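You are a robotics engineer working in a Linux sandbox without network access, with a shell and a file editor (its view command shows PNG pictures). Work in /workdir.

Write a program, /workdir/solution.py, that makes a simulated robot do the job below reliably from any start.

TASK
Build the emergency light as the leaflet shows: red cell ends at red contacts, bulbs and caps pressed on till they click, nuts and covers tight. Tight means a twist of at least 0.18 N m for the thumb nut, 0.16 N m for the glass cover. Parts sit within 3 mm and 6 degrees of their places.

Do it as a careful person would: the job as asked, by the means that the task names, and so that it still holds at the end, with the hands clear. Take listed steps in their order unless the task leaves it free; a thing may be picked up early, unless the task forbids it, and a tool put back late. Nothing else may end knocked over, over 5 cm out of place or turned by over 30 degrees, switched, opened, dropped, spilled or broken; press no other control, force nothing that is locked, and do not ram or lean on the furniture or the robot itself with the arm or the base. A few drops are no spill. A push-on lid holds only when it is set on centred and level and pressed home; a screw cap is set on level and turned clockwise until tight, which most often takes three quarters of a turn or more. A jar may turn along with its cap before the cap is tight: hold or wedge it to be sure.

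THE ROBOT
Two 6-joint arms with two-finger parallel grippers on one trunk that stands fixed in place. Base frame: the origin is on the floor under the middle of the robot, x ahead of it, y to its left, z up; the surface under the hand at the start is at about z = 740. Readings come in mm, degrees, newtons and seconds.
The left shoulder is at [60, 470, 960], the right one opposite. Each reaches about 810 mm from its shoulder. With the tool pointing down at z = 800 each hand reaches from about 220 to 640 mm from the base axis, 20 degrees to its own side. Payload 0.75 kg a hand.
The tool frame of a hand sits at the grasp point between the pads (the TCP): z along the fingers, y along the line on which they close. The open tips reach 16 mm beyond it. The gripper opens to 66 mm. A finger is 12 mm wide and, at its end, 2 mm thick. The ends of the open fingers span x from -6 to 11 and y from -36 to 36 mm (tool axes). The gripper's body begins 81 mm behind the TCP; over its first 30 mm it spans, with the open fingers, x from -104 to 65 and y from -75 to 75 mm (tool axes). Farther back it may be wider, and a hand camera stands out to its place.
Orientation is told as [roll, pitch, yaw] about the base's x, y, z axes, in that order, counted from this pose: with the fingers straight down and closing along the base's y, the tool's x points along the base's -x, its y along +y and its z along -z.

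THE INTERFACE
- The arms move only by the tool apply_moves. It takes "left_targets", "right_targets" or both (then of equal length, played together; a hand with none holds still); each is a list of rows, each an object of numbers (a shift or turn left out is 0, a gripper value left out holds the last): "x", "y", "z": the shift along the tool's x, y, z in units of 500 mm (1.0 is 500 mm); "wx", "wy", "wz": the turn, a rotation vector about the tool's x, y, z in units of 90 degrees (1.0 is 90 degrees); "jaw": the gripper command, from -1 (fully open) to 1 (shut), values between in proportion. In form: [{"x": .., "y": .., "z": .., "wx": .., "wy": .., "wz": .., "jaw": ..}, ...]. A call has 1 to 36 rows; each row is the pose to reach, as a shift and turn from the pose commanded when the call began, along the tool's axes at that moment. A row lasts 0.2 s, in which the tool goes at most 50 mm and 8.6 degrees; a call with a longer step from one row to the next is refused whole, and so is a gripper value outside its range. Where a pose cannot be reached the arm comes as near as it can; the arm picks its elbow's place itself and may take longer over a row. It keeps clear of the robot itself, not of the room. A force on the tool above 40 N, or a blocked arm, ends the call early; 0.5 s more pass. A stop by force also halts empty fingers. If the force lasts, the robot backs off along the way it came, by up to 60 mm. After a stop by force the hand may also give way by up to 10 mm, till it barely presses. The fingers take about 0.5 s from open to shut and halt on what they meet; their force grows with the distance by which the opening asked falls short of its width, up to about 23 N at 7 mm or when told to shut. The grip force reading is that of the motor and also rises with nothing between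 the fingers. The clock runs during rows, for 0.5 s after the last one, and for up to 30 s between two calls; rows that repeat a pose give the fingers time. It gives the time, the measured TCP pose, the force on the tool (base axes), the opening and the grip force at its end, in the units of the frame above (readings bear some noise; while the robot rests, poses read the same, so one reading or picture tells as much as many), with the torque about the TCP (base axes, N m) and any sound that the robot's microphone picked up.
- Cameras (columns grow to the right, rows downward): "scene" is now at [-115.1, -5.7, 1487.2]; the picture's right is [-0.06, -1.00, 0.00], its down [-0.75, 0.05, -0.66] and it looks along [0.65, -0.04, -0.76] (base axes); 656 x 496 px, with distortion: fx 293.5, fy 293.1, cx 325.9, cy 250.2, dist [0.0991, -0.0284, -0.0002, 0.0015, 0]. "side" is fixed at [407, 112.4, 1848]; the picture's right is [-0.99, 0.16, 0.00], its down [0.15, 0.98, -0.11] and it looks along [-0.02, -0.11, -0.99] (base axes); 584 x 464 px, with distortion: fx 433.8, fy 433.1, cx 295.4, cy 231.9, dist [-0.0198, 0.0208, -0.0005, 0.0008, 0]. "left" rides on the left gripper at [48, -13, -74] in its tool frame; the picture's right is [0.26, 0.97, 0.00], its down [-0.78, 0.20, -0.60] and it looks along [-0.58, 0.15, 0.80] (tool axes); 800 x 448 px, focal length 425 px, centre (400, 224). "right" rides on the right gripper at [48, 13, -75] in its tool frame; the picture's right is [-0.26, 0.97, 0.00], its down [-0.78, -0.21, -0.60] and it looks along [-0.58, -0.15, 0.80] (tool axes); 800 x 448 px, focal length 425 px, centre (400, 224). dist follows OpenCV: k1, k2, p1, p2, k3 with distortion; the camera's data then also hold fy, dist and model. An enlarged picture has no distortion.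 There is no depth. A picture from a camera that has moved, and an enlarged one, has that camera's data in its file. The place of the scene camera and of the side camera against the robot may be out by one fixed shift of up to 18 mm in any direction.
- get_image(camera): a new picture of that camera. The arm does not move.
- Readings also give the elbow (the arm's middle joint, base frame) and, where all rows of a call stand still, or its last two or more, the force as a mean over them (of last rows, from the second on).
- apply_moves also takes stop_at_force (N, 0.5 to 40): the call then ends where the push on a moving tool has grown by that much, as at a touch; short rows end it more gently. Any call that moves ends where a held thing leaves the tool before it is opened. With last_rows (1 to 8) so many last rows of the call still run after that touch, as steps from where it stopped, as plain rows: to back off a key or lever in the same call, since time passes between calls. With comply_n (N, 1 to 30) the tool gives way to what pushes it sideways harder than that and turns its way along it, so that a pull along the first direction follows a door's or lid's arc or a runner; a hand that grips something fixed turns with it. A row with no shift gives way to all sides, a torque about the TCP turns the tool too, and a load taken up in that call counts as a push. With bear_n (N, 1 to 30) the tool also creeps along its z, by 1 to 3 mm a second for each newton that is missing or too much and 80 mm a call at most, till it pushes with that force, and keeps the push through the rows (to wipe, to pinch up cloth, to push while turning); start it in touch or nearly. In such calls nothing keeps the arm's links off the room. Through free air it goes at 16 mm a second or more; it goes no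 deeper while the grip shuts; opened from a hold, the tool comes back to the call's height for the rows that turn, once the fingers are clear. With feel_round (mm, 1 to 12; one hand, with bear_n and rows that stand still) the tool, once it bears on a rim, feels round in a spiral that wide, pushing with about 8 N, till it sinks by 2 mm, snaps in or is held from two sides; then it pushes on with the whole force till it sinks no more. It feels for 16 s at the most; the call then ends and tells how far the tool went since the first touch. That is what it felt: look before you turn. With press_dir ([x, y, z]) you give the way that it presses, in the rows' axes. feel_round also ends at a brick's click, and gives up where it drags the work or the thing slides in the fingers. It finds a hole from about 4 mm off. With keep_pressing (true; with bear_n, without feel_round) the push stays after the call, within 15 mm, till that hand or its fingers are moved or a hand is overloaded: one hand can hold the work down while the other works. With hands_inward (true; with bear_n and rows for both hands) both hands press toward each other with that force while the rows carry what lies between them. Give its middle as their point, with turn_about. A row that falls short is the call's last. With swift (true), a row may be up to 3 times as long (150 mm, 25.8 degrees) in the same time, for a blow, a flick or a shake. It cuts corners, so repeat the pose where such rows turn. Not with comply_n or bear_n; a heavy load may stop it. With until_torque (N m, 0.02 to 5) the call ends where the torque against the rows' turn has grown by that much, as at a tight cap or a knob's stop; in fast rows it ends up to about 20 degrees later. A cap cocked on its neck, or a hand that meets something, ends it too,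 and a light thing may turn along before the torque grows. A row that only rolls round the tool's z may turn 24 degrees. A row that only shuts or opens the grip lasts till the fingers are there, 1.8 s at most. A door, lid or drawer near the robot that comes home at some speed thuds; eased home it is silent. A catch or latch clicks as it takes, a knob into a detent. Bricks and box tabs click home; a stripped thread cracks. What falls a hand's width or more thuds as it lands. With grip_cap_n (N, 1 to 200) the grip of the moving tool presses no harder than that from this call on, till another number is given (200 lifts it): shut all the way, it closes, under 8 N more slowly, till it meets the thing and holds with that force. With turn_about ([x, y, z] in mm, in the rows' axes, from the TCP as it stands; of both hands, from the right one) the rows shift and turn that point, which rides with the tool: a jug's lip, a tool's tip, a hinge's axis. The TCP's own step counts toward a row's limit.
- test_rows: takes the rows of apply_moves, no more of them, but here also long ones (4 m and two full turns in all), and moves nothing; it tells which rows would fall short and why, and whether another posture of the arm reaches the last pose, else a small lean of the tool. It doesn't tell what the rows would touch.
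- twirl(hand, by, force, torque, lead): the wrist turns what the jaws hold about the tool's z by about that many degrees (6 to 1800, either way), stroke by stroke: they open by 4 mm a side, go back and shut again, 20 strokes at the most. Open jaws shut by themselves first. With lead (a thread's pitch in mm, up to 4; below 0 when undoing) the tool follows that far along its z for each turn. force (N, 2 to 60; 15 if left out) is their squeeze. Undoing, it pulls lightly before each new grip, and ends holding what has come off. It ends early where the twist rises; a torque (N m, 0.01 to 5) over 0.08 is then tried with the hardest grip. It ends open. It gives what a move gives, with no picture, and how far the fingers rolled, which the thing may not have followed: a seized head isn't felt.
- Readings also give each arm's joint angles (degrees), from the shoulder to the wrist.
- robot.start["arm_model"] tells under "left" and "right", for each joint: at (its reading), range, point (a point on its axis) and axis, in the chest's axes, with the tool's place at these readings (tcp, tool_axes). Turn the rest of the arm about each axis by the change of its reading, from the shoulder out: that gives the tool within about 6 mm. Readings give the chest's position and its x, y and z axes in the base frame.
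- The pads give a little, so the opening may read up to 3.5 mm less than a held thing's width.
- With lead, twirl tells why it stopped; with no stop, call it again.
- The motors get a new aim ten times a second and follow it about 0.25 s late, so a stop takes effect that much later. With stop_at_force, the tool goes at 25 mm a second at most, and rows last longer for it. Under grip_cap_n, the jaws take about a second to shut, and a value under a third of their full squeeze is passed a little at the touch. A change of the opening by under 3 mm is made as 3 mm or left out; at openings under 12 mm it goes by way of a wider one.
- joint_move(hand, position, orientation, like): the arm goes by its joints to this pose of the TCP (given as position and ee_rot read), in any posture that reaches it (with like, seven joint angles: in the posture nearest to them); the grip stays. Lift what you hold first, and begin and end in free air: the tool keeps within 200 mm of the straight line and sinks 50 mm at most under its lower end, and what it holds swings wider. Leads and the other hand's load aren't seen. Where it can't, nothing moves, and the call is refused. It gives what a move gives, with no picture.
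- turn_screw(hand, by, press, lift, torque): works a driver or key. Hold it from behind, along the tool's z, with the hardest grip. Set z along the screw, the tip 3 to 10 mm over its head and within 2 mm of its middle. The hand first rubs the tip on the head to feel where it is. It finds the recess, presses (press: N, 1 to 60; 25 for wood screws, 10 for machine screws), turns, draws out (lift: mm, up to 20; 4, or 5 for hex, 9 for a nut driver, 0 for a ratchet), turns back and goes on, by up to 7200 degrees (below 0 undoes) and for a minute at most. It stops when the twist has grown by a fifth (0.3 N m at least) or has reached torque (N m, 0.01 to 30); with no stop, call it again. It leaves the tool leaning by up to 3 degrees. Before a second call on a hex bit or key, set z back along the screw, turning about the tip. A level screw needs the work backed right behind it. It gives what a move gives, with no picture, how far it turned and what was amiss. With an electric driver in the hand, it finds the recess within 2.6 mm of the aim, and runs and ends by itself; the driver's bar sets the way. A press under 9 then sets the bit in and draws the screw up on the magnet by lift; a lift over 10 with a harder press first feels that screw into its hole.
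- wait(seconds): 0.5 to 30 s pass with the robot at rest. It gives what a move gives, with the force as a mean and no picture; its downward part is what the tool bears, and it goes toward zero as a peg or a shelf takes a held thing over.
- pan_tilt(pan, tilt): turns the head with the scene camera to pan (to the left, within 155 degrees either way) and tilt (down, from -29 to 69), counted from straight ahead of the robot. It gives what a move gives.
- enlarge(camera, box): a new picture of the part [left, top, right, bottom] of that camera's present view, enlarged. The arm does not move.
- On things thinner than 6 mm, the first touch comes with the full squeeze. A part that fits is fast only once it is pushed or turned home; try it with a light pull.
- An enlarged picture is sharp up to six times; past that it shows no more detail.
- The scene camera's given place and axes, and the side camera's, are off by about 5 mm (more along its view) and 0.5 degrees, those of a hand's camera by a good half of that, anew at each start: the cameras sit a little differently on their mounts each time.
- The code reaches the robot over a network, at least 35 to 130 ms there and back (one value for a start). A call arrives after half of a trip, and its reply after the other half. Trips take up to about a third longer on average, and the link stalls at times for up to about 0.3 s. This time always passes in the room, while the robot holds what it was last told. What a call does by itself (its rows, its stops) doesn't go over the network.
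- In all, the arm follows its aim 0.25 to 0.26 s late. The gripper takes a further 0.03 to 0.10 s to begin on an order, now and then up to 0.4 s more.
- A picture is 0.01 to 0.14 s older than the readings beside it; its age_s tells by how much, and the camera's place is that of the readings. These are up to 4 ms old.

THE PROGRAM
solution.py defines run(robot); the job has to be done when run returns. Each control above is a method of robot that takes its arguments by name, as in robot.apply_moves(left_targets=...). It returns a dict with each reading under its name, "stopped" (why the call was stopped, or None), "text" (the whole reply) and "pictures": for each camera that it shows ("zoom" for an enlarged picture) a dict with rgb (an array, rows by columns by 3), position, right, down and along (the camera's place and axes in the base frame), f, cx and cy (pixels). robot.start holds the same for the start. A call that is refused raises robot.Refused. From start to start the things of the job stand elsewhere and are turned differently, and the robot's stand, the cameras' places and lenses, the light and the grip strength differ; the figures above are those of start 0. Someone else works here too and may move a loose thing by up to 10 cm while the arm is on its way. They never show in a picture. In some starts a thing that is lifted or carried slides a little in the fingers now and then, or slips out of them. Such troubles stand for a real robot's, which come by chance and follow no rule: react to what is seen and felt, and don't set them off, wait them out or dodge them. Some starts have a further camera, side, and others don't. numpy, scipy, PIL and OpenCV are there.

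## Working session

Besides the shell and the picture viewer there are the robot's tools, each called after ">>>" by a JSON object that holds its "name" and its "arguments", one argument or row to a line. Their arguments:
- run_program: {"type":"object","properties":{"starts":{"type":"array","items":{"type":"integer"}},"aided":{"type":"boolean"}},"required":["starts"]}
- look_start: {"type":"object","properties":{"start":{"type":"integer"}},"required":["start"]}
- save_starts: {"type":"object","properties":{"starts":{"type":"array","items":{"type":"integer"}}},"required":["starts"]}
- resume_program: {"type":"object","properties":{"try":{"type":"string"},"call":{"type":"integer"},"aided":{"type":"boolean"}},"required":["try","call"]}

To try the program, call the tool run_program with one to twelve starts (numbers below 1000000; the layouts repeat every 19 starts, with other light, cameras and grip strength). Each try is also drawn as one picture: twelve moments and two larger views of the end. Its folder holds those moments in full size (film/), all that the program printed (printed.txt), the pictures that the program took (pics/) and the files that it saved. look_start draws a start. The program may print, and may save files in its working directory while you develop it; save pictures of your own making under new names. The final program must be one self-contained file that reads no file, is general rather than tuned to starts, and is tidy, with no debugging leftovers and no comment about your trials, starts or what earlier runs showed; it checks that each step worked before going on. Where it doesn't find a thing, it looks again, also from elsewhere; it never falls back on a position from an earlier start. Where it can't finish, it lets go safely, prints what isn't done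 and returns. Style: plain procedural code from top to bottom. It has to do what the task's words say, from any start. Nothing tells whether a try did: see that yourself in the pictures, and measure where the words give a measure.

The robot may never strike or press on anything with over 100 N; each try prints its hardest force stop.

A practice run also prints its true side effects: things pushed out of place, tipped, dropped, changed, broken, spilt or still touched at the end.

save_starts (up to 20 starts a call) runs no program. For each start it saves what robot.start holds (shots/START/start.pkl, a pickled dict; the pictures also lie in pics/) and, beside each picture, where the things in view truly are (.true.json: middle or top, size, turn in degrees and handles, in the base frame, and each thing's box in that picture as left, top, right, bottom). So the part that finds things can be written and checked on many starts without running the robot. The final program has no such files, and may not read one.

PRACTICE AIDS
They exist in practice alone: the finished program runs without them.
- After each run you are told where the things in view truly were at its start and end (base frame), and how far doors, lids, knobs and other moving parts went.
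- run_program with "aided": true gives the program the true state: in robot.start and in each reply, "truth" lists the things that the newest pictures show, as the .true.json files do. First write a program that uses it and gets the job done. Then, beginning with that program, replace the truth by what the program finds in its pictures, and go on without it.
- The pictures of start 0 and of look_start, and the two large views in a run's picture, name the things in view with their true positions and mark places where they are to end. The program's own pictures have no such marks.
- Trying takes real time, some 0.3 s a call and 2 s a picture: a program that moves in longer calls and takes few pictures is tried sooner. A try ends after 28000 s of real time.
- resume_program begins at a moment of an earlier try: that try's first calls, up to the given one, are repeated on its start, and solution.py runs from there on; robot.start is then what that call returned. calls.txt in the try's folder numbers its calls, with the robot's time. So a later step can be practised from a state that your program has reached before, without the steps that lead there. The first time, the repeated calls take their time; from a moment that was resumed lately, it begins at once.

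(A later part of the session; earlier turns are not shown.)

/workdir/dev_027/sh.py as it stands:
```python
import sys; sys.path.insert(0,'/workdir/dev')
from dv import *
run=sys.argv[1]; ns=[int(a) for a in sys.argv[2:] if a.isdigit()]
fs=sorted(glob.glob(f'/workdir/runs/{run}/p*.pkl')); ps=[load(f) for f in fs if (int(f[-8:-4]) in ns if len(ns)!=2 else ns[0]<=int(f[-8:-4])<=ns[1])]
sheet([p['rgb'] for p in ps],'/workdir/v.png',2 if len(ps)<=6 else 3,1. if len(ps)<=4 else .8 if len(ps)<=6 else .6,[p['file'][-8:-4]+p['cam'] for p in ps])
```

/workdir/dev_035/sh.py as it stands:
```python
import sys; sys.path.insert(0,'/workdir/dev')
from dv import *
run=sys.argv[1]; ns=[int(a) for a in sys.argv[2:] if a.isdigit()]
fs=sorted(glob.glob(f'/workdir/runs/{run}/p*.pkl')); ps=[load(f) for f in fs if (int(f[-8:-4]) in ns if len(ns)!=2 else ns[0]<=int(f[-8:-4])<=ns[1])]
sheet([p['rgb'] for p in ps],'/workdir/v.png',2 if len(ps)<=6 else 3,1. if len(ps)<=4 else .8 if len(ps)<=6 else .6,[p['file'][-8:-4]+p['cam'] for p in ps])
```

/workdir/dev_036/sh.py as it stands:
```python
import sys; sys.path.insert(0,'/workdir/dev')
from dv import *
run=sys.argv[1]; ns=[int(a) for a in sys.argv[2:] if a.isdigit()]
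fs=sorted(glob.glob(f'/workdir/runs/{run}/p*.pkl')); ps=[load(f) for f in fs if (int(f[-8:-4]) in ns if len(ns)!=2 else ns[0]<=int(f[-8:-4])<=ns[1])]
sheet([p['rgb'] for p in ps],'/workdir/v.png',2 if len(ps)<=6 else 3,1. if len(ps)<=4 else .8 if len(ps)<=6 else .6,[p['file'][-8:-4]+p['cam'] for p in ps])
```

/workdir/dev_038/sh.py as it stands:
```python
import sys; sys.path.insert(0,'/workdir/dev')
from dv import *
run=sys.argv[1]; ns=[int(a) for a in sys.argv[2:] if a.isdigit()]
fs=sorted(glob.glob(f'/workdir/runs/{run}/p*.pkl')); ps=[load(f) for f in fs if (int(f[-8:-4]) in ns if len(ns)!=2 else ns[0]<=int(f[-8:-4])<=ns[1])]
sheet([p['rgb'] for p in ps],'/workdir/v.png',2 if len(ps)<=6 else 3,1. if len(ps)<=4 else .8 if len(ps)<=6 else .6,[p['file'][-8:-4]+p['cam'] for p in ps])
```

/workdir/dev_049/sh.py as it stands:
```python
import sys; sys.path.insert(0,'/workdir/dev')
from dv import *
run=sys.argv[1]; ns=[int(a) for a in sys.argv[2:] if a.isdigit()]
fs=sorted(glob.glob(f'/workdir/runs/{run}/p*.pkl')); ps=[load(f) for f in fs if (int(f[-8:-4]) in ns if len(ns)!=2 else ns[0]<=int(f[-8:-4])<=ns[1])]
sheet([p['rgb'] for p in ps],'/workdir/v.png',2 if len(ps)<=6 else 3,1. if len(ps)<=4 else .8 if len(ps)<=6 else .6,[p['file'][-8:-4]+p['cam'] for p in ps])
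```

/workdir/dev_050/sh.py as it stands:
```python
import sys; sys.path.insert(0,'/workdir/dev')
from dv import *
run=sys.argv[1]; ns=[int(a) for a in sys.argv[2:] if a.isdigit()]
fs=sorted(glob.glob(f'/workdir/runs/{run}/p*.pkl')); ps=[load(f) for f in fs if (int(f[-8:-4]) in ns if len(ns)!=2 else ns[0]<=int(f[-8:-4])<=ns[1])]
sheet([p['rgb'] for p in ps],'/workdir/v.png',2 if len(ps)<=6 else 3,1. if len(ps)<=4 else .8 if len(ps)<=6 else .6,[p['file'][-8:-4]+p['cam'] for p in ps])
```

```bash
cd /workdir; cat dev/p6_calib.py | sed -n 130,354p
```

```text
def forget(thing):
    world['things'] = [other for other in world['things'] if other is not thing]
    world['misses'].append(thing)


def support():
    """The housing, or the plate once it covers the housing."""
    return [thing for thing in things_of('housing') + things_of('front plate') if 'seat' in thing][-1]


def move_work(pose):
    """Notes a new pose of the support, and of all that goes with it."""
    T = pose @ inverse(support()['seat'])
    for thing in built():
        thing['pose'] = T @ thing['seat']


def find_work(view, pivot, yaws, doubt):
    """Searches a view for the support, turned about a point and shifted by up to so many pixels; gives its pose and the share of edges."""
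    base, start, tries, fits = support(), support()['pose'], [], []
    for yaw in yaws:
        move_work(frame(turn(z=yaw), pivot) @ frame(p=-pivot) @ start)
        tries.append(shift_search(view, *body(base), neighbours(base, built()), doubt, doubt / 18, 140))
    for _, pose in sorted(tries, key=lambda found: -found[0])[:3]:
        move_work(pose)
        fits.append(refit([view], base, built(), (6, 6, 2, 0.6, 0.6, 3), (10, 7, 5, 3)))
    move_work(start)
    return max(fits, key=lambda found: found[1])


def gone(plan, thing):
    """Whether a plan view shows bare table where a thing was."""
    column, row = project(plan, thing['pose'][:3, 3]).astype(int)
    return 0 <= row < plan['seen'].shape[0] and 0 <= column < plan['seen'].shape[1] and bare_table(plan)[row, column]


def survey():
    """Looks the table over with the scene camera, and notes anew where the things are."""
    for hand in HANDS:
        park(hand)
    plan, base = table_plan(scene_views()), support()
    _, quality = refit([plan], base, built(), (3, 3, 3, 0.3, 0.3, 1), (4, 3))
    note('survey work', quality)
    if quality < 0.6:
        pose, better = max((find_work(plan, base['pose'][:3, 3], range(-60, 61, 5), doubt) for doubt in (45, 110)), key=lambda found: found[1])
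        note('refound', better, gap_between(pose, base['pose']))
        if better > max(quality + 0.1, 0.5):
            move_work(levelled(pose, TABLE_Z + base['seat'][2, 3]))
    earlier = [thing for thing in world['things'] if 'seat' not in thing and not thing.get('astray')]
    known = [thing for thing in world['things'] if 'seat' in thing or thing.get('astray')]
    world['things'] = known + recognise(plan, KINDS, known)
    for thing in earlier:
        for other in things_of(thing['kind']):
            if 'tries' in thing and 'seat' not in other and overlap(thing, other):
                other['tries'] = thing['tries']
        if not gone(plan, thing) and len(things_of(thing['kind'])) < KINDS[thing['kind']]['count']:
            if not any(overlap(thing, other) for other in world['things'] if 'seat' not in other):
                world['things'].append(thing)
    map_room(plan)
    note('survey', [(thing['kind'][:3] + thing['kind'][-3:], thing['pose'][:2, 3].round(), thing.get('score', 0)) for thing in world['things'] if 'seat' not in thing])


def stray_colour(plan, name):
    """For each pixel: how densely the colours of a kind lie round it where the known things should show other ones."""
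    size = plan['seen'].shape[::-1]
    pixels = np.stack(np.meshgrid(*(np.linspace(2, length - 3, length // 4) for length in size)), -1)
    expected = cast(plan, [body(thing) for thing in world['things']], pixels.reshape(-1, 2))[1].reshape(pixels.shape[:2])
    own = likeness(plan, KINDS[name]['keys']) * ~bare_table(plan)
    for material in np.unique(expected):
        explained = likeness(plan, [material]) * cv2.resize(cv2.dilate((expected == material).astype(np.float32), np.ones((3, 3))), size)
        if material == ORANGE and BRASS in KINDS[name]['keys'] and explained.max() > 0.8:  # brass is only a little yellower
            explained = explained * np.clip((plan['tint'][..., 1] - np.median(plan['tint'][explained > 0.8, 1]) + 0.11) / 0.06, 0, 1)
        own = own * (1 - explained)
    inner, outer = (cv2.GaussianBlur(own.astype(np.float32), (0, 0), min(share * min(KINDS[name]['half']), 60)) for share in (0.7, 2))
    return inner - outer


def agreement(view, solids, T, others):
    """From 0 to 1: how well a view shows the edges of a shape, and its colours between them."""
    T, quality, _ = fit([view], solids, T, others, (1.5, 1.5, 1.5, 1, 1, 1), (4, 3), spacing=3.0)
    corners = project(view, carry(T, outline(solids, (0, 0, 0), 10)[0]))
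    pixels = np.stack(np.meshgrid(*np.linspace(corners.min(0), corners.max(0), 30).T), -1).reshape(-1, 2)
    _, material, _, owner = cast(view, [(solids, T)] + others, pixels)
    off = (((sample(view['tint'], pixels[:, None]) - view['tints'][material]) / (0.4, 0.22, 0.22)) ** 2).sum(2).min(1)
    own = (owner == 0) & (material != HIDDEN)
    return quality * np.sum(1 / (1 + off[own] ** 2 / 4)) / (own.sum() + 10)


def end_for_end(views, thing):
    """Puts the noted pose of a cover right if its ribs, which belong round the glass, show at the other end; tells whether they did."""
    angles, heights = np.meshgrid(np.radians(np.arange(0, 360, 1.5)), np.r_[8:18, 23:33])
    wall, ribs, seen = np.stack([28.3 * np.cos(angles), 28.3 * np.sin(angles), heights], -1), 0, 0
    for view in views:
        pixels, eye = project(view, carry(thing['pose'], wall)), carry(inverse(thing['pose']), view['T'][:3, 3])
        _, material, _, owner = cast(view, [body(thing)] + neighbours(thing, world['things']), pixels.reshape(-1, 2))
        facing = wall[..., :2] @ eye[:2] / 28.3 > 28.3 + 0.15 * np.linalg.norm(eye)
        shade = np.where(facing & ((owner == 0) & (material != HIDDEN)).reshape(facing.shape), sample(view['tint'], pixels)[..., 0], np.nan)
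        ripple = (2 * shade - np.roll(shade, 5, 1) - np.roll(shade, -5, 1)).reshape(2, 10, -1)
        ribs, seen = ribs + np.abs(np.nansum(ripple, 1)).sum(1), seen + np.isfinite(ripple).sum((1, 2))
    lower, upper = ribs / (seen + 100)
    note('ribs', lower * 100, upper * 100, seen)
    wrong = lower > 2.5 * upper + 0.03
    if wrong:
        thing['pose'] = levelled(thing['pose'] @ frame(turn(y=180), KINDS['glass cover']['height'] * UP))
        thing.update(astray=True, relayed=False)
    return wrong


def at_rest(kind, T):
    """The nearest pose in which a round thing stands on the table, lies on it or stands on its head."""
    half, polar = kind['height'] / 2, 90 * round(slant(T) / 90)
    R, (x, y, _) = turn(z=np.degrees(np.arctan2(T[1, 2], T[0, 2]))) @ turn(y=polar), carry(T, half * UP)
    return frame(R, (x, y, TABLE_Z + (kind['half'][0] if polar == 90 else half)) - half * R[:, 2])


def tumble(views, name, middle, heights):
    """Fits a thing to the views from many attitudes, each with a point of its axis at the middle; gives evidence, score and pose of the best fit."""
    kind, others = KINDS[name], neighbours(dict(kind=name, pose=frame(p=middle)), world['things'])
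    solids, is_round, spread, fits, found = kind['solids'], kind['solids'][:, 0].all(), (9, 9, 9, 20, 20, 20), [], []
    for polar, z in product(range(0, 181, 30) if is_round else [0], heights):
        for yaw in np.linspace(0, 360, int(12 * np.sin(np.radians(polar))) + 1 if is_round else 24, endpoint=False):
            R = turn(z=yaw) @ turn(y=polar)
            fits.append(fit(views, solids, frame(R, middle - R[:, 2] * z), others, spread, (20, 14, 9, 5), spacing=7.0))
    for T, _, _ in sorted(fits, key=lambda result: -result[1])[:12]:
        T = fit(views, solids, T, others, spread, (7, 4, 3), spacing=3.0)[0]
        poses = [(1, T)]
        if not kind['fold'] and abs(carry(T, kind['height'] / 2 * UP)[2] - carry(at_rest(kind, T), kind['height'] / 2 * UP)[2]) < 7:
            poses.append((1.15, fit(views, solids, at_rest(kind, T), others, (9, 9, 2, 0.4, 0.4, 20), (7, 4, 3), spacing=3.0)[0]))
        for likelihood, T in poses:
            if is_round:
                T = frame(turn(z=np.degrees(np.arctan2(T[1, 2], T[0, 2]))) @ turn(y=slant(T)), T[:3, 3])
            scores = [agreement(view, solids, T, others) for view in views]
            found.append((likelihood * np.sqrt([len(visible_edges(view, solids, T, others)[0]) for view in views]) @ scores, np.mean(scores), T))
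    return max(found, key=lambda result: result[0])


def fit_anyhow(views, name, point):
    """Fits a thing of a kind to views of a place, at any height; a round one may also lie on its side or stand on its head."""
    kind = KINDS[name]
    low, high = kind['solids'][:, 3].min(), kind['solids'][:, 4].max()
    grid = point * (1, 1, 0) + np.mgrid[-66:67:3, -66:67:3, TABLE_Z + 8:TABLE_Z + 105:3].reshape(3, -1).T
    plans = [plan_view([view], point[:2] - 150, point[:2] + 150) for view in views]
    middle = grid[sum(stray_colour(plan, name)[pixels_at(plan, grid)] for plan in plans).argmax()]
    rough = tumble(views, name, middle, np.arange(low + 5, high, 9))
    finer = tumble(views, name, carry(rough[2], (low + high) / 2 * UP), [(low + high) / 2])
    _, score, T = max(rough, finer, key=lambda result: result[0])
    note('rounds', rough[:2], finer[:2])
    pose = levelled(T @ inverse(kind['model']))
    return dict(kind=name, pose=pose, score=score, examined=True, astray=slant(pose) > 9 or pose[2, 3] > TABLE_Z + 8)


def looks_at(point, count):
    """Brings the nearer hand to so many sides of a point, and gives its view from each."""
    hand = min(HANDS, key=lambda hand: np.linalg.norm(point - SHOULDER[hand]))
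    make_way(hand)
    for T in varied_looks(hand, [point], count):
        try:
            go(hand, T, 66)
        except Trouble:
            continue
        yield hand_view(hand)


def examine(name, point):
    """Looks closely for a thing that may have fallen or toppled at a place; tells whether it is there."""
    misses = sum(miss['kind'] == name for miss in world['misses'])
    views = [dict(view, plain=0.6) for view in looks_at(point, 4 + misses // 2 % 3)]
    thing = fit_anyhow(views, name, point) if views else dict(score=0)
    note('examined', name, point, thing['score'], *((thing['pose'][:3, 3], slant(thing['pose'])) if views else ()))
    if thing['score'] < 0.32:
        return False
    world['things'].append(thing)
    if name == 'glass cover':
        end_for_end(views, thing)
    return True


def suspects(plan, name):
    """The places where a plan view shows the colours of a missing thing, the likeliest first."""
    density, room = stray_colour(plan, name) * table_top(plan), world['room']
    rows, columns = np.nonzero((density >= cv2.dilate(density, np.ones((61, 61)))) & (density > 0.12))
    points = on_level(plan, np.c_[columns, rows], TABLE_Z + 30)
    lost = [miss['pose'][:2, 3] for miss in world['misses'] if miss['kind'] == name]
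    away = np.linalg.norm(points[:, :2] - lost[-1], axis=1) if lost else 0
    promise = density[rows, columns] / (1 + (away / 150) ** 2) * ~room['tall'][pixels_at(room['plan'], points)]
    return points[np.argsort(-promise)[:np.sum(promise > 0.07)]]


def sweep():
    """Looks the table over with the hands' cameras, first where the scene camera shows least of it; gives the plan views of each stop."""
    room = world['room']
    shown = cv2.blur((room['bare'] | room['tall']).astype(np.float32), (160, 160))
    points = [np.array((x, y, TABLE_Z)) for x in (260, 460, 640) for y in (-380, -190, 0, 190, 380, 570)]
    for point in sorted(points, key=lambda point: shown[pixels_at(room['plan'], point)] - 0.3 * (point[0] < 300)):
        plans = [plan_view([view], point[:2] - 190, point[:2] + 190) for view in looks_at(point, 2)]
        for plan in plans:
            world['things'] += recognise(plan, KINDS, world['things'])
        note('search', point, len(world['things']))
        yield plans


def take_stock():
    """Finds all the parts before the work begins, also those that are hidden from the scene camera."""
    survey()
    stops = sweep()
    while len(world['things']) < sum(kind['count'] for kind in KINDS.values()):
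        if next(stops, None) is None:
            return


def search(name):
    """Looks for a missing thing: where the scene camera shows its colours, and then with the hands' cameras all over the table."""
    count, tried = len(things_of(name)), list(suspects(world['room']['plan'], name)[:3])
    if any(examine(name, point) for point in tried):
        return
    for plans in sweep():
        if len(things_of(name)) > count:
            return
        for place in [place for plan in plans for place in suspects(plan, name)[:1]]:
            if all(np.linalg.norm(place - other) > 50 for other in tried):
                tried.append(place)
                if examine(name, place):
                    return
    raise Trouble(f'a {name} is not in sight')
```

```bash
cd /workdir; ls runs/055_start82 | head -130 | tr '\n' ' '; python dev/sh.py 055_start82 236 270
```

```text
calls.txt film film.png log.jsonl notes.txt p0003.pkl p0004.pkl p0005.pkl p0006.pkl p0007.pkl p0008.pkl p0010.pkl p0012.pkl p0014.pkl p0016.pkl p0018.pkl p0021.pkl p0023.pkl p0025.pkl p0027.pkl p0030.pkl p0032.pkl p0034.pkl p0036.pkl p0038.pkl p0040.pkl p0042.pkl p0044.pkl p0046.pkl p0048.pkl p0049.pkl p0050.pkl p0051.pkl p0052.pkl p0053.pkl p0055.pkl p0066.pkl p0069.pkl p0075.pkl p0079.pkl p0081.pkl p0086.pkl p0089.pkl p0095.pkl p0099.pkl p0102.pkl p0108.pkl p0115.pkl p0119.pkl p0124.pkl p0127.pkl p0129.pkl p0135.pkl p0139.pkl p0144.pkl p0147.pkl p0154.pkl p0160.pkl p0163.pkl p0165.pkl p0172.pkl p0175.pkl p0181.pkl p0184.pkl p0186.pkl p0192.pkl p0198.pkl p0205.pkl p0211.pkl p0216.pkl p0219.pkl p0221.pkl p0228.pkl p0238.pkl p0244.pkl p0251.pkl p0252.pkl p0253.pkl p0254.pkl p0255.pkl p0256.pkl p0258.pkl p0260.pkl p0262.pkl p0264.pkl p0268.pkl p0277.pkl p0278.pkl p0279.pkl p0280.pkl p0281.pkl p0282.pkl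 p0283.pkl p0284.pkl p0285.pkl p0286.pkl p0287.pkl p0288.pkl p0290.pkl p0292.pkl p0294.pkl p0296.pkl p0298.pkl p0300.pkl p0303.pkl p0304.pkl p0305.pkl p0306.pkl p0307.pkl p0308.pkl p0310.pkl p0312.pkl p0314.pkl p0316.pkl p0318.pkl p0320.pkl p0321.pkl p0322.pkl p0323.pkl p0324.pkl p0325.pkl p0327.pkl p0329.pkl p0331.pkl p0333.pkl p0335.pkl p0337.pkl p0339.pkl p0341.pkl p0343.pkl 
```

View /workdir/v.png

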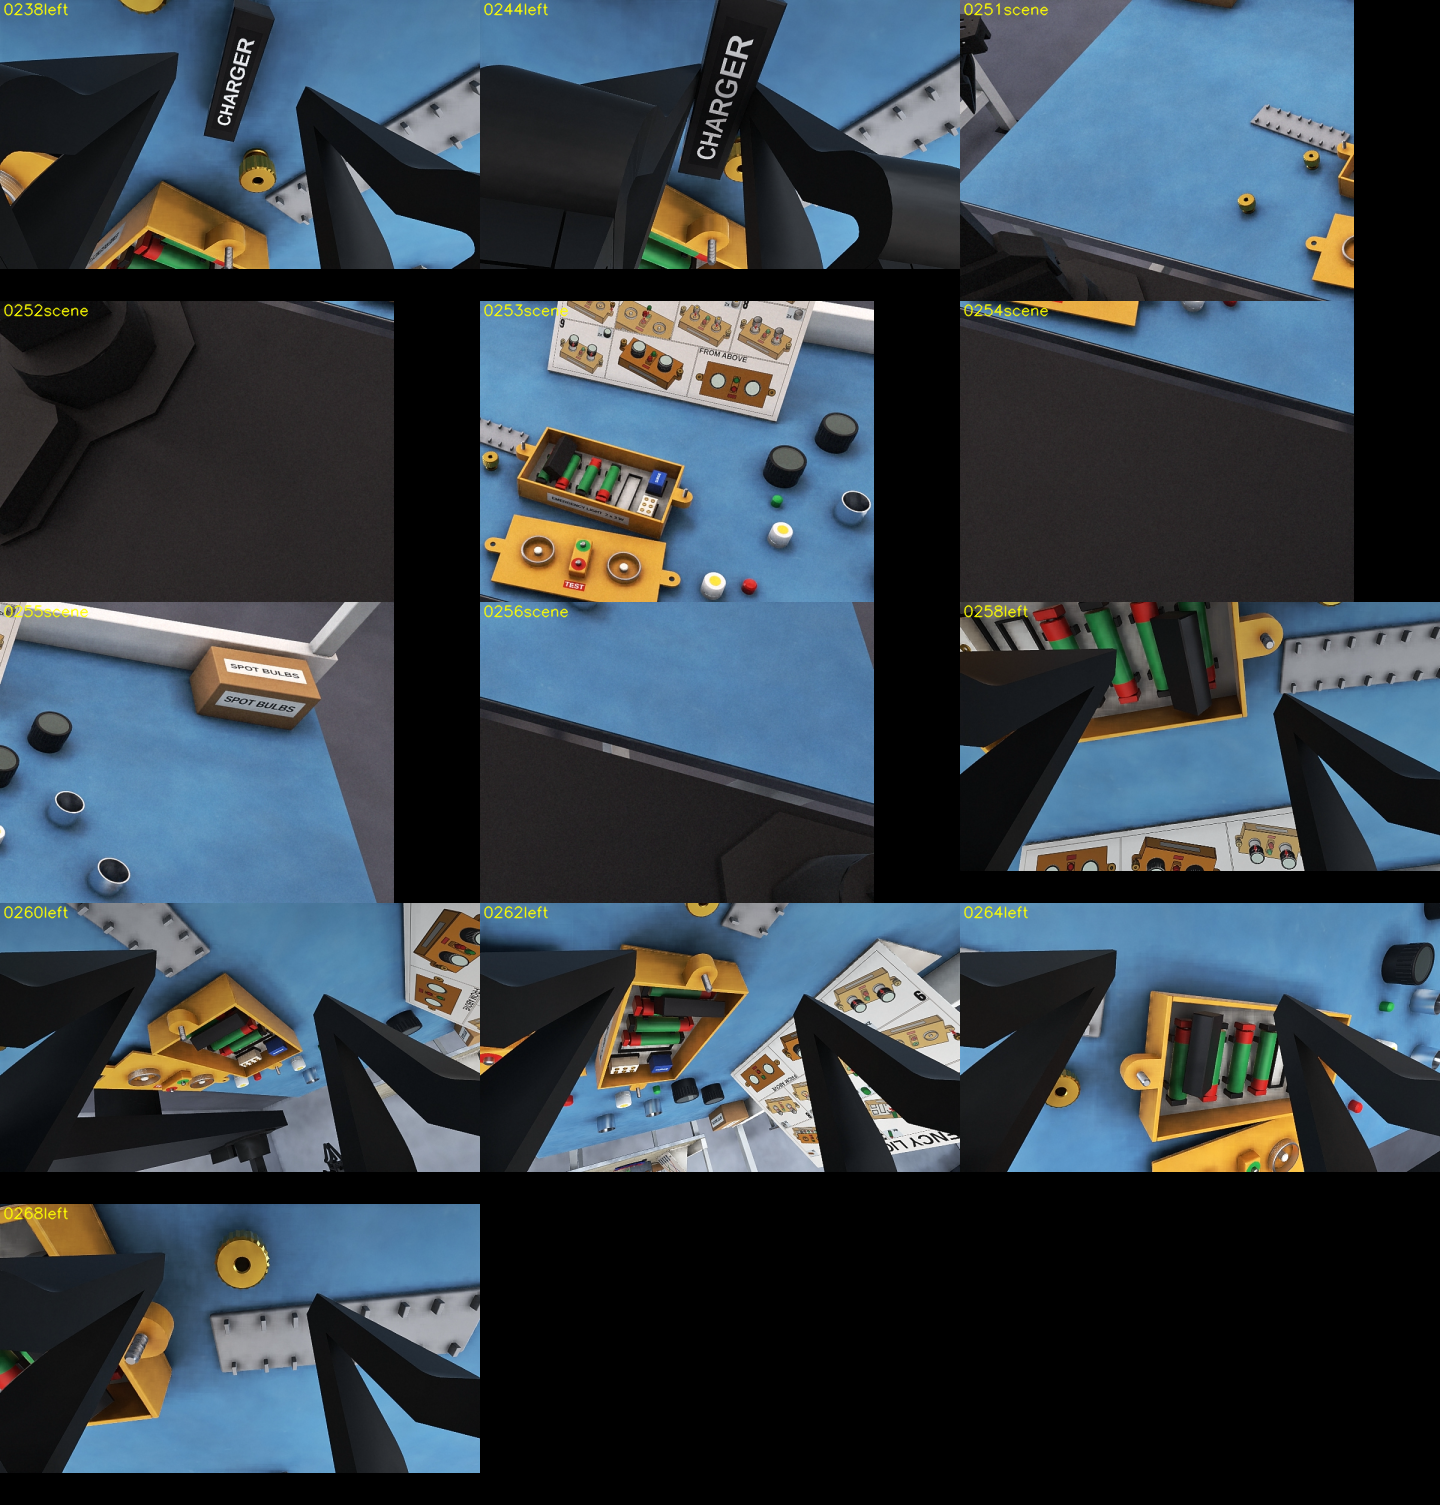

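```bash
cd /workdir; grep -n "" runs/055_start85/notes.txt | sed -n '/CHECKPOINT thumb/,$p' | cut -c1-260 | grep -v "stroke\|work 0" | head -70; head -8 runs/055_start85/notes.txt | cut -c1-500
```

```text
188:366 t670 CHECKPOINT thumb
189:366 t670 ===== thumb nut right shift 4.87 24.00 [494.4 -26.2] [464.4 -46.2] [52.0 44.9 73.0 -21.4 46.4 55.2]
191:373 t684 closed 23.80 24 [-0.1 1.0 0.3 0.4 0.0 0.1] 31.70
192:374 t686 tow [-30.7 -21.4 0.0] 5.00 [22.1 23.1 -10.7] [1.2 0.0 -0.6 -0.3] False
193:375 t686 tow [-24.0 -15.8 -0.0] 4.85 [21.2 22.0 -10.3] [3.0 0.1 -0.9 -0.2] False
194:376 t688 tow [-17.3 -11.1 -0.0] 4.82 [16.0 14.6 -8.8] [3.5 0.2 -0.9 -0.2] False
195:377 t689 tow [-10.9 -7.0 -0.0] 4.90 [19.1 20.6 -9.8] [4.1 0.2 -0.8 -0.1] False
196:377 t689 towed [5.9 3.3 4.3 0.3 -1.1 -0.4]
198:381 t693 ===== thumb nut left  1.13 0.00 [295.7 277.5] [450.7 85.4] [43.1 48.9 60.4 3.2 73.4 9.9]
199:384 t703 hover thumb nut 0.86 [0.2 0.2 0.2 0.0 0.0 -0.0]
200:387 t707 closed 25.00 25.60 [0.9 -1.3 0.6 -0.3 -0.0 0.1] 32.30
201:389 t708 in hand 0.91 [0.2 -0.2 -0.1 0.0 0.7 -0.0] 25.00 4 0.00 0
204:396 t716 in 0 [-0.4 -0.5 15.4 -0.1 -0.1 0.2] [0.1 0.3 6.1 -0.2 0.1 0.1] [2.1 -1.3 9.0]
223:472 t866 twists [0.0 12.0 7.0 20.0 18.0 25.0 27.0 32.3] 24.20
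224:475 t870 ===== thumb nut left relay 5.15 0.00 [387.1 234.2] [290.0 10.0] [61.9 46.7 75.0 3.0 60.7 4.8]
225:477 t874 hover thumb nut 0.95 [-0.0 0.0 0.1 0.0 0.0 -0.0]
226:480 t879 closed 24.40 25.60 [-0.3 0.4 -0.8 0.1 0.2 -0.0] 32.20
227:482 t880 in hand 0.93 [0.3 -0.1 -0.1 -0.1 0.7 0.0] 24.40 4 0.00 0
228:486 t885 down [2.1 -0.9 -0.1 0.0 0.0 0.2]
229:489 t890 ===== thumb nut right  1.03 0.00 [292.1 9.1] [490.7 -169.0] [35.1 43.6 71.4 0.6 64.9 7.9]
230:492 t902 hover thumb nut 0.11 [-0.2 25.8 -0.0 0.0 -0.0 -0.0]
231:492 t902 TROUBLE the thumb nut is not where it was
233:497 t910 survey ((glaver [624.0 -334.0] 0.96) (bululb [452.0 -230.0] 0.92) (glaver [651.0 -116.0] 0.92) (bululb [572.0 -174.0] 0.92) (reftor [533.0 -351.0] 0.89) (redcap [512.0 -221.0] 0.86) (grecap [409.0 -334.0] 0.85) (reftor [718.0 -234.0] 0.81))
234:506 t933 rounds (9.61 0.29) (9.72 0.29)
235:506 t933 examined thumb nut [284.2 55.2 770.0] 0.29 [290.2 70.5 752.5] 90.01
236:510 t963 search [460.0 0.0 740.0] 18
237:519 t988 rounds (3.11 0.14) (3.56 0.15)
238:519 t988 examined thumb nut [417.4 -23.7 770.0] 0.15 [426.6 -65.2 794.0] 145.26
239:524 t1022 search [260.0 0.0 740.0] 18
240:528 t1034 search [260.0 570.0 740.0] 18
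241:532 t1047 search [260.0 380.0 740.0] 18
242:536 t1058 search [260.0 190.0 740.0] 19
243:536 t1058 ===== thumb nut right  1.42 0.00 [290.0 57.5] [490.7 -169.0] [35.1 43.6 71.4 0.6 64.9 7.9]
244:539 t1070 hover thumb nut 0.32 [-2.9 0.6 0.1 0.0 0.0 -0.0]
245:539 t1070 TROUBLE the thumb nut is not where it was
247:544 t1078 survey ((glaver [624.0 -334.0] 0.93) (bululb [452.0 -230.0] 0.92) (bululb [572.0 -174.0] 0.92) (glaver [651.0 -116.0] 0.91) (reftor [533.0 -351.0] 0.89) (redcap [512.0 -221.0] 0.86) (grecap [409.0 -334.0] 0.85) (reftor [718.0 -234.0] 0.82))
248:554 t1103 rounds (11.04 0.28) (11.06 0.28)
249:554 t1103 examined thumb nut [285.2 54.2 770.0] 0.28 [289.7 70.4 752.5] 90.01
250:558 t1141 search [460.0 0.0 740.0] 18
251:568 t1166 rounds (1.14 0.06) (1.24 0.06)
252:568 t1166 examined thumb nut [420.0 56.6 770.0] 0.06 [444.7 72.6 752.7] 90.00
253:572 t1194 search [260.0 0.0 740.0] 18
254:576 t1205 search [260.0 570.0 740.0] 18
255:580 t1219 search [260.0 380.0 740.0] 18
256:584 t1229 search [260.0 190.0 740.0] 18
257:589 t1244 search [260.0 -190.0 740.0] 18
258:593 t1258 search [260.0 -380.0 740.0] 18
259:597 t1272 search [460.0 -190.0 740.0] 18
260:601 t1282 search [640.0 -190.0 740.0] 18
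261:605 t1289 search [640.0 -380.0 740.0] 18
262:610 t1302 search [460.0 380.0 740.0] 18
263:614 t1308 search [640.0 0.0 740.0] 18
264:619 t1322 search [460.0 -380.0 740.0] 18
265:624 t1333 search [640.0 380.0 740.0] 18
266:628 t1343 search [460.0 190.0 740.0] 18
267:632 t1354 search [460.0 570.0 740.0] 18
268:636 t1365 search [640.0 190.0 740.0] 18
269:640 t1377 search [640.0 570.0 740.0] 18
270:640 t1377 TROUBLE a thumb nut is not in sight
272:644 t1382 survey ((glaver [624.0 -334.0] 0.96) (bululb [452.0 -230.0] 0.94) (bululb [572.0 -174.0] 0.92) (glaver [651.0 -116.0] 0.90) (reftor [533.0 -351.0] 0.93) (redcap [512.0 -221.0] 0.86) (grecap [409.0 -334.0] 0.85) (reftor [718.0 -234.0] 0.82))
273:654 t1407 rounds (11.41 0.29) (11.47 0.29)
274:654 t1407 examined thumb nut [285.2 54.2 770.0] 0.29 [289.8 70.4 752.7] 90.00
275:658 t1446 search [460.0 0.0 740.0] 18
276:668 t1472 rounds (3.04 0.08) (3.31 0.09)
277:668 t1472 examined thumb nut [432.8 53.5 770.0] 0.09 [458.5 27.1 834.6] 117.13
278:672 t1509 search [260.0 0.0 740.0] 18
279:676 t1520 search [260.0 570.0 740.0] 18
280:680 t1534 search [260.0 380.0 740.0] 18
281:684 t1544 search [260.0 190.0 740.0] 18
282:689 t1559 search [260.0 -190.0 740.0] 18
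7 t19 sight left 0 0.97 [-5.4 0.7 -4.8 -0.7 3.7 3.6]
7 t19 sight left 1 0.74 [-4.9 -10.0 6.0 -0.8 3.6 3.5]
9 t25 sight left 0 0.95 [-4.2 6.4 0.3 -0.3 -0.4 -0.3]
9 t25 sight left 1 0.88 [-3.9 6.8 -0.7 0.5 -0.1 0.1]
11 t30 sight left 0 0.96 [0.5 -5.0 4.2 -0.5 -0.4 0.2]
11 t30 sight left 1 0.88 [-1.2 -6.9 2.1 -0.6 -0.6 0.3]
13 t34 sight left 0 0.98 [-0.3 -0.2 1.1 0.0 -0.1 -0.0]
13 t34 sight left 1 0.89 [0.2 -1.2 0.3 0.1 -0.0 0.0]
```

```bash
cd /workdir; python dev/sh.py 055_start85 482 506; sed -n 480,494p runs/055_start85/calls.txt | cut -c1-200
```

```text
480 878.6 s apply_moves
481 880.1 s apply_moves
482 880.2 s get_image
483 882.6 s apply_moves
484 882.7 s get_image
485 884.0 s apply_moves
486 885.2 s apply_moves
487 887.1 s apply_moves
488 888.5 s apply_moves
489 890.0 s apply_moves
490 895.9 s apply_moves
491 902.0 s apply_moves
492 902.1 s get_image
493 903.8 s apply_moves
494 909.8 s apply_moves
```

View /workdir/v.png

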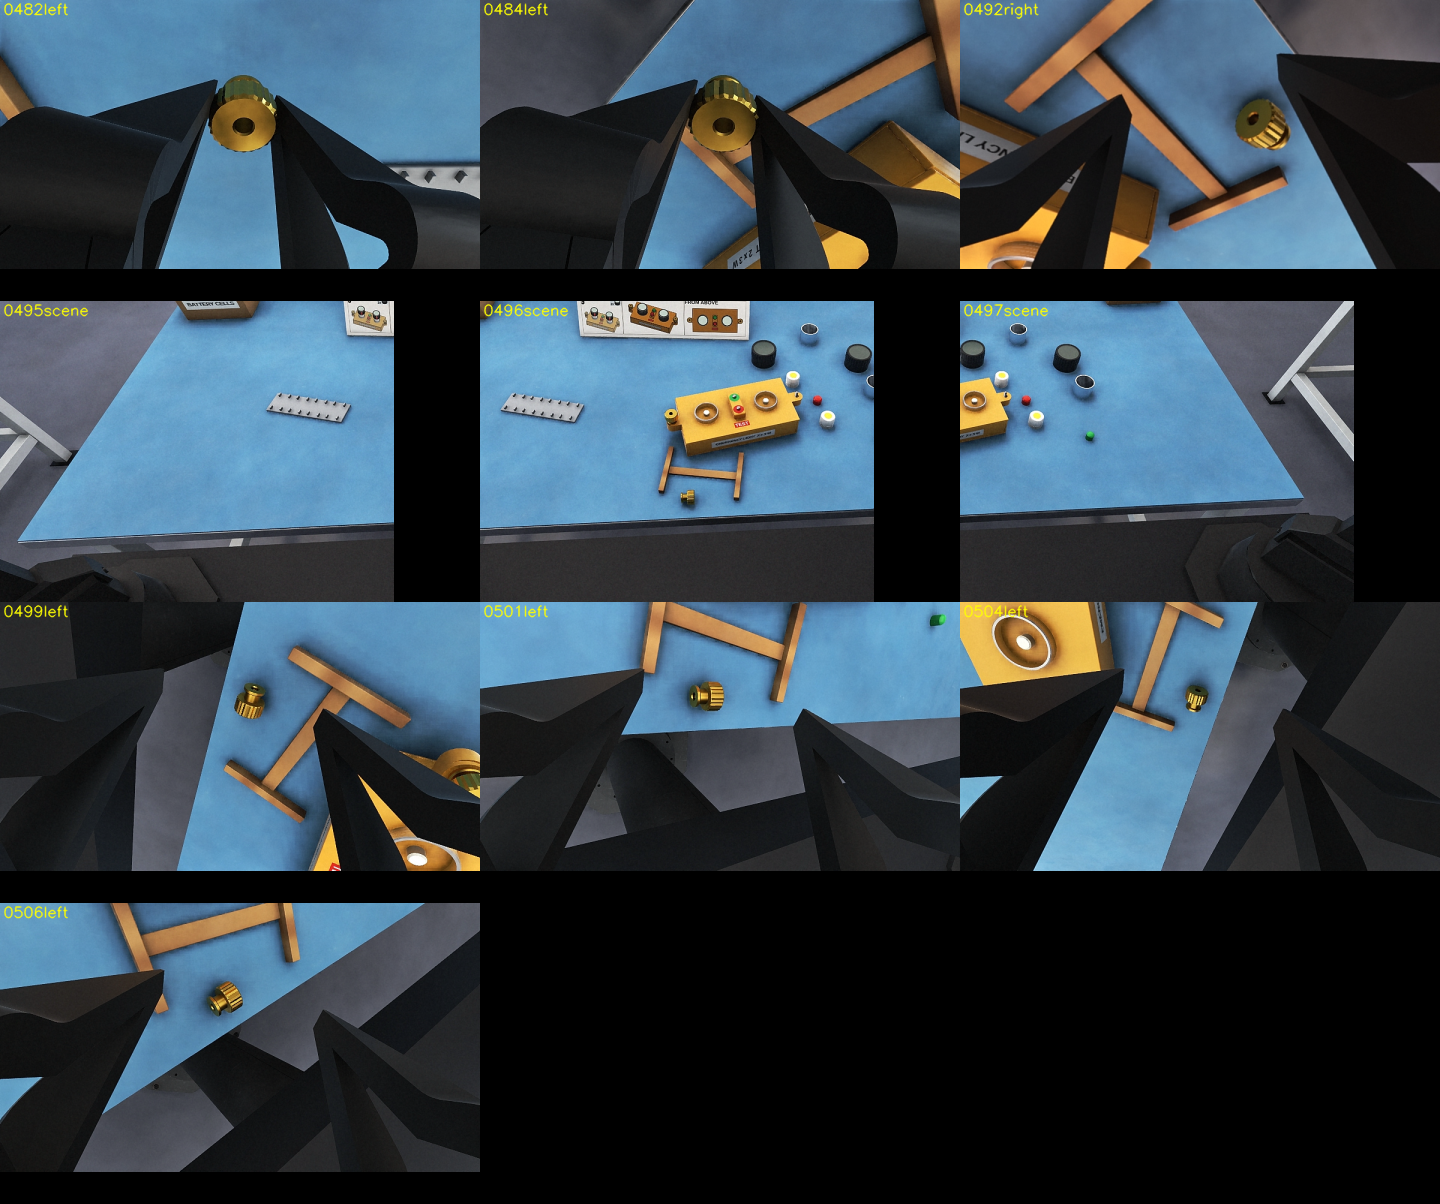

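```bash
cd /workdir; cat dev/t83.py; cat dev/t73.py | head -30; ls runs/055_start85/p03[56]*; cat dev/p5_room.py
```

```text
exec(open("/workdir/dev/t73.py").read().rsplit("\nif __name__",1)[0])
run,a,b=sys.argv[1],int(sys.argv[2]),int(sys.argv[3])
pl=setup(run,a,b)
im=pl['rgb'].copy()
for t in world['things']:
    c=project(pl,t['pose'][:3,3]).astype(int); cv2.circle(im,tuple(int(v) for v in c),2,(255,0,255),-1)
im=np.ascontiguousarray(np.rot90(im))
cv2.imwrite('/workdir/v.png',cv2.resize(im,None,fx=1.3,fy=1.3)[:,:,::-1])
print(pl['rgb'].shape, project(pl,np.array([400,0,TABLE_Z])))
exec(open('/workdir/dev/t30.py').read().split("if __name__")[0])
def note(*a): pass
def setup(run,a,b):
    ps=[load(f) for f in sorted(glob.glob(f'/workdir/runs/{run}/p*.pkl')) if a<=int(f[-8:-4])<=b]
    state(run,ps[0])
    for h in HANDS: arms[h].update(ps[-1]['arms'][h])
    world['things']=ps[-1]['things']; world['failed']=[]; world['reading']=ps[-1]['r']
    ps=[p for p in ps if p['cam']=='scene']
    pl=table_plan([make_view(p['rgb'],shifted(camera_pose(p),world['scene_shift']),p['f'],(p['cx']-.5,p['cy']-.5)) for p in ps]); map_room(pl)
    return pl
if __name__=='__main__':
    pl=setup('049_start63',421,426)
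    th=loose('thumb nut')[0]; print(th['pose'][:3,3],support()['pose'][:3,3],heading(support()['pose']))
    print(KINDS['thumb nut']['solids'], KINDS['thumb nut']['height'])
    rows=[]
    for g in grips('thumb nut'):
        for T in alike('thumb nut',th['pose']):
            T=T@g['pose']; h='left'
            if reachable(h,T):
                gap=g['width']+14
                c=[min(clearance(carry(P,finger_skin(gap)),[th]) for P in (T,shifted(T,.4*LIFT*UP),shifted(T,LIFT*UP),hover_over(T,'thumb nut'))),min(clearance(carry(P,BODY_SKIN)) for P in (T,shifted(T,.4*LIFT*UP),shifted(T,LIFT*UP),hover_over(T,'thumb nut')))]
                rows.append((min(c[0],c[1]-6),round(slant(g['pose'])),round(heading(T@np.diag([-1,1,-1,1]))),round(strain(h,T),1),np.round(c,1)))
    for r in sorted(rows,key=lambda r:-r[0])[:12]: print(r)
    for t in world['things']: print(t['kind'],t['pose'][:3,3].round(),'seat' in t)
    im=pl['rgb'].copy(); im[world['room']['tall']]//=2
    cv2.imwrite('/workdir/v.png',np.rot90(im)[:,:,::-1])
runs/055_start85/p0350.pkl
runs/055_start85/p0354.pkl
runs/055_start85/p0357.pkl
runs/055_start85/p0362.pkl
runs/055_start85/p0364.pkl
runs/055_start85/p0365.pkl
runs/055_start85/p0366.pkl
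runs/055_start85/p0368.pkl


# ---------------------------------------------------------------- room to move

def things_of(name):
    return [thing for thing in world['things'] if thing['kind'] == name]


def loose(name):
    """The things of a kind that may be taken next: one that has missed its seat goes first."""
    things = [thing for thing in things_of(name) if 'seat' not in thing]
    return [thing for thing in things if thing.get('astray')] or things


def spare_parts():
    """The small things that are still to be built in."""
    return [thing for thing in world['things'] if 'seat' not in thing and thing['kind'] != 'front plate']


def built():
    """The housing and all that sits in it."""
    return [thing for thing in world['things'] if 'seat' in thing]


def map_room(plan):
    """Notes the heights of what stands on the table besides the things of the job: low racks, the sloping leaflet and steep boxes."""
    taken = cv2.dilate(covered(plan, world['things']).astype(np.uint8), np.ones((15, 15))) > 0
    other = cv2.morphologyEx((~bare_table(plan) & ~taken).astype(np.uint8), cv2.MORPH_OPEN, np.ones((5, 5)))
    stand = covered(plan, [world['stand']])
    tall = cv2.morphologyEx(other * ~stand, cv2.MORPH_OPEN, np.ones((75, 75)))
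    tall[:, :max(int(project(plan, (500, 0, TABLE_Z))[0]), 0)] = 0
    tall = cv2.dilate(tall, np.ones((17, 17)))
    _, labels, sizes, _ = cv2.connectedComponentsWithStats(tall)
    slopes = cv2.dilate(np.where(sizes[:, cv2.CC_STAT_HEIGHT] > 300, 1.4, 6.0)[labels] * tall, np.ones((101, 1)))
    world['room'] = dict(plan=plan, low=np.where(stand, 12.0, 1.5) * other, high=np.minimum(slopes.cumsum(1), 300),
                         tall=tall > 0, bare=(other + tall == 0) & ~taken, table=bare_table(plan))


def pixels_at(plan, points):
    """The rows and columns of a plan view that show the points."""
    pixels = np.clip(project(plan, points).round().astype(int), 0, np.array(plan['seen'].shape[::-1]) - 1)
    return tuple(pixels.T[::-1])


def room_height(points):
    """How high the room is built up under the points; a tall thing counts where the scene camera has it in line with the point."""
    room = world['room']
    under = pixels_at(room['plan'], points * (1, 1, 0) + TABLE_Z * UP)
    heights = np.maximum(room['low'][under], room['high'][under] * room['tall'][pixels_at(room['plan'], points)])
    return np.where(points[:, 0] < PLATFORM_X + 4, PLATFORM_Z, TABLE_Z + heights)


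def distance_to(solids, T, points):
    """About how far the nearest of the points is from the solids."""
    local = carry(inverse(T), points)[:, None]
    dx, dy, z = np.abs(local[..., 0] - solids[:, 1]), np.abs(local[..., 1] - solids[:, 2]), local[..., 2]
    radius, a, b = np.hypot(dx, dy), solids[:, 5], solids[:, 6]
    flat = np.where(solids[:, 0], np.maximum(radius - a, np.where(b > 0, b - radius, -99)), np.maximum(dx - a, dy - b))
    return np.maximum(flat, np.maximum(solids[:, 3] - z, z - solids[:, 4])).min()


def clearance(points, ignore=()):
    """How far the points stay from everything on the table, up to 30 mm."""
    least = min((points[:, 2] - room_height(points)).min(), 30)
    for thing in world['things']:
        if not any(thing is other for other in ignore):
            offset = points - thing['pose'][:3, 3]
            near = (np.hypot(offset[:, 0], offset[:, 1]) < reach_of(thing) + 30) & (offset[:, 2] < KINDS[thing['kind']]['height'] + 50)
            if near.any():
                least = min(least, distance_to(*body(thing), points[near]))
    return least


# Points on the two fingers when they are shut, in the tool frame, and the way that each of them opens.
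FINGER_SKIN, OPENING_WAY = np.array([[((-3.2 - 0.36 * b) * (1 - u) + (8.5 + 0.27 * b) * u, s * v * (2 + 0.35 * b), 16 - b), (0, s, 0)]
                                     for b in (0, 4, 9, 14, 20, 27, 35, 45, 57, 69) for u in (0, 0.5, 1) for v in (0, 1) for s in (-1, 1)]).swapaxes(0, 1)
# The rail of the fingers, the camera, the block behind the hand and the wrist.
BODY_SKIN = np.array([(x, y, z) for xs, ys, zs in (((-22, 22), np.linspace(-76, 76, 9), (-64, -92)), ((38, 52, 66), (-27, 0, 27), (-70, -97)),
                                                   ((-55, -82, -106, -124), (-28, 0, 28), (-99, -140)), ((-38, 38), (-38, 38), (-130, -190)))
                      for x in xs for y in ys for z in zs], float)


def finger_skin(gap):
    return FINGER_SKIN + OPENING_WAY * gap / 2


def hand_clearance(T, gap, ignore=()):
    """The room round the fingers; the body of the hand has to have 6 mm more."""
    return min(clearance(carry(T, finger_skin(gap)), ignore), clearance(carry(T, BODY_SKIN)) - 6)


def way_clearance(hand, poses):
    """The least room that the hand and what it holds have on the way through the poses."""
    stops = [joints(hand)] + [joints_for(hand, T) for T in poses]
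    held, least = arms[hand]['held'], 30
    for first, last in zip(stops, stops[1:]):
        count = rows_needed(hand, first, last, 25) + 1
        for i in range(1, count + 1):
            T = true_pose(hand, first + (last - first) * i / count)
            least = min(least, hand_clearance(T, opening(hand), [held]))
            if held:
                least = min(least, clearance(carry(T @ arms[hand]['grip'], foot_of(held)), [held]))
    return least


def foot_of(thing):
    """Points round the foot of a thing, in its own frame."""
    kind = KINDS[thing['kind']]
    a, b = kind['half']
    if not kind['fold']:
        return np.array([(a * np.cos(t), a * np.sin(t), 0) for t in np.linspace(0, 2 * np.pi, 13)] + [(0, 0, 0)])
    points = np.array([(x, y, 0) for x in np.linspace(-a, a, int(a / 5) + 2) for y in np.linspace(-b, b, int(b / 5) + 2)])
    return points[(np.abs(points[:, 0]) < 118) | (np.abs(points[:, 1]) < 15)]


def within_reach(hand, T):
    """The pose, or the nearest one towards the shoulder that the hand can reach."""
    inward = (SHOULDER[hand] - T[:3, 3]) * (1, 1, 0)
    poses = (shifted(T, inward / np.linalg.norm(inward) * step) for step in range(0, 200, 5))
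    return next((pose for pose in poses if reachable(hand, pose)), T)


def go(hand, T, gap=None):
    """Brings the hand through free air to a pose: directly, or else higher and nearer to the robot."""
    start = tool(hand)
    middle = true_pose(hand, (joints(hand) + joints_for(hand, T)) / 2)
    detours = [[]] + [[shifted(pose, (min(-back, 0) * (pose[0, 3] > 400), 0, rise)) for pose in poses]
                      for rise, back in ((35, 0), (70, 0), (70, 70), (120, 130)) for poses in ([middle], [start, T], [start, middle, T])]
    best, route = -np.inf, [T]
    for detour in detours:
        poses = [within_reach(hand, pose) for pose in detour] + [T]
        room = way_clearance(hand, poses)
        if room > best + 3:
            best, route = room, poses
        if best > 14:
            break
    note('route', len(route), best) if len(route) > 1 or best < 14 else None
    for pose in route:
        travel(hand, pose, gap)


def park(hand):
    """Moves a hand out of the other's way and out of the scene camera's view."""
    T = frame(attitude(30 * SIDE[hand]), (270, 700 * SIDE[hand], 960))
    if np.linalg.norm(tool(hand)[:3, 3] - T[:3, 3]) > 40:
        (go if 'room' in world else travel)(hand, T)


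def make_way(hand):
    park(HANDS[1 - HANDS.index(hand)])
```

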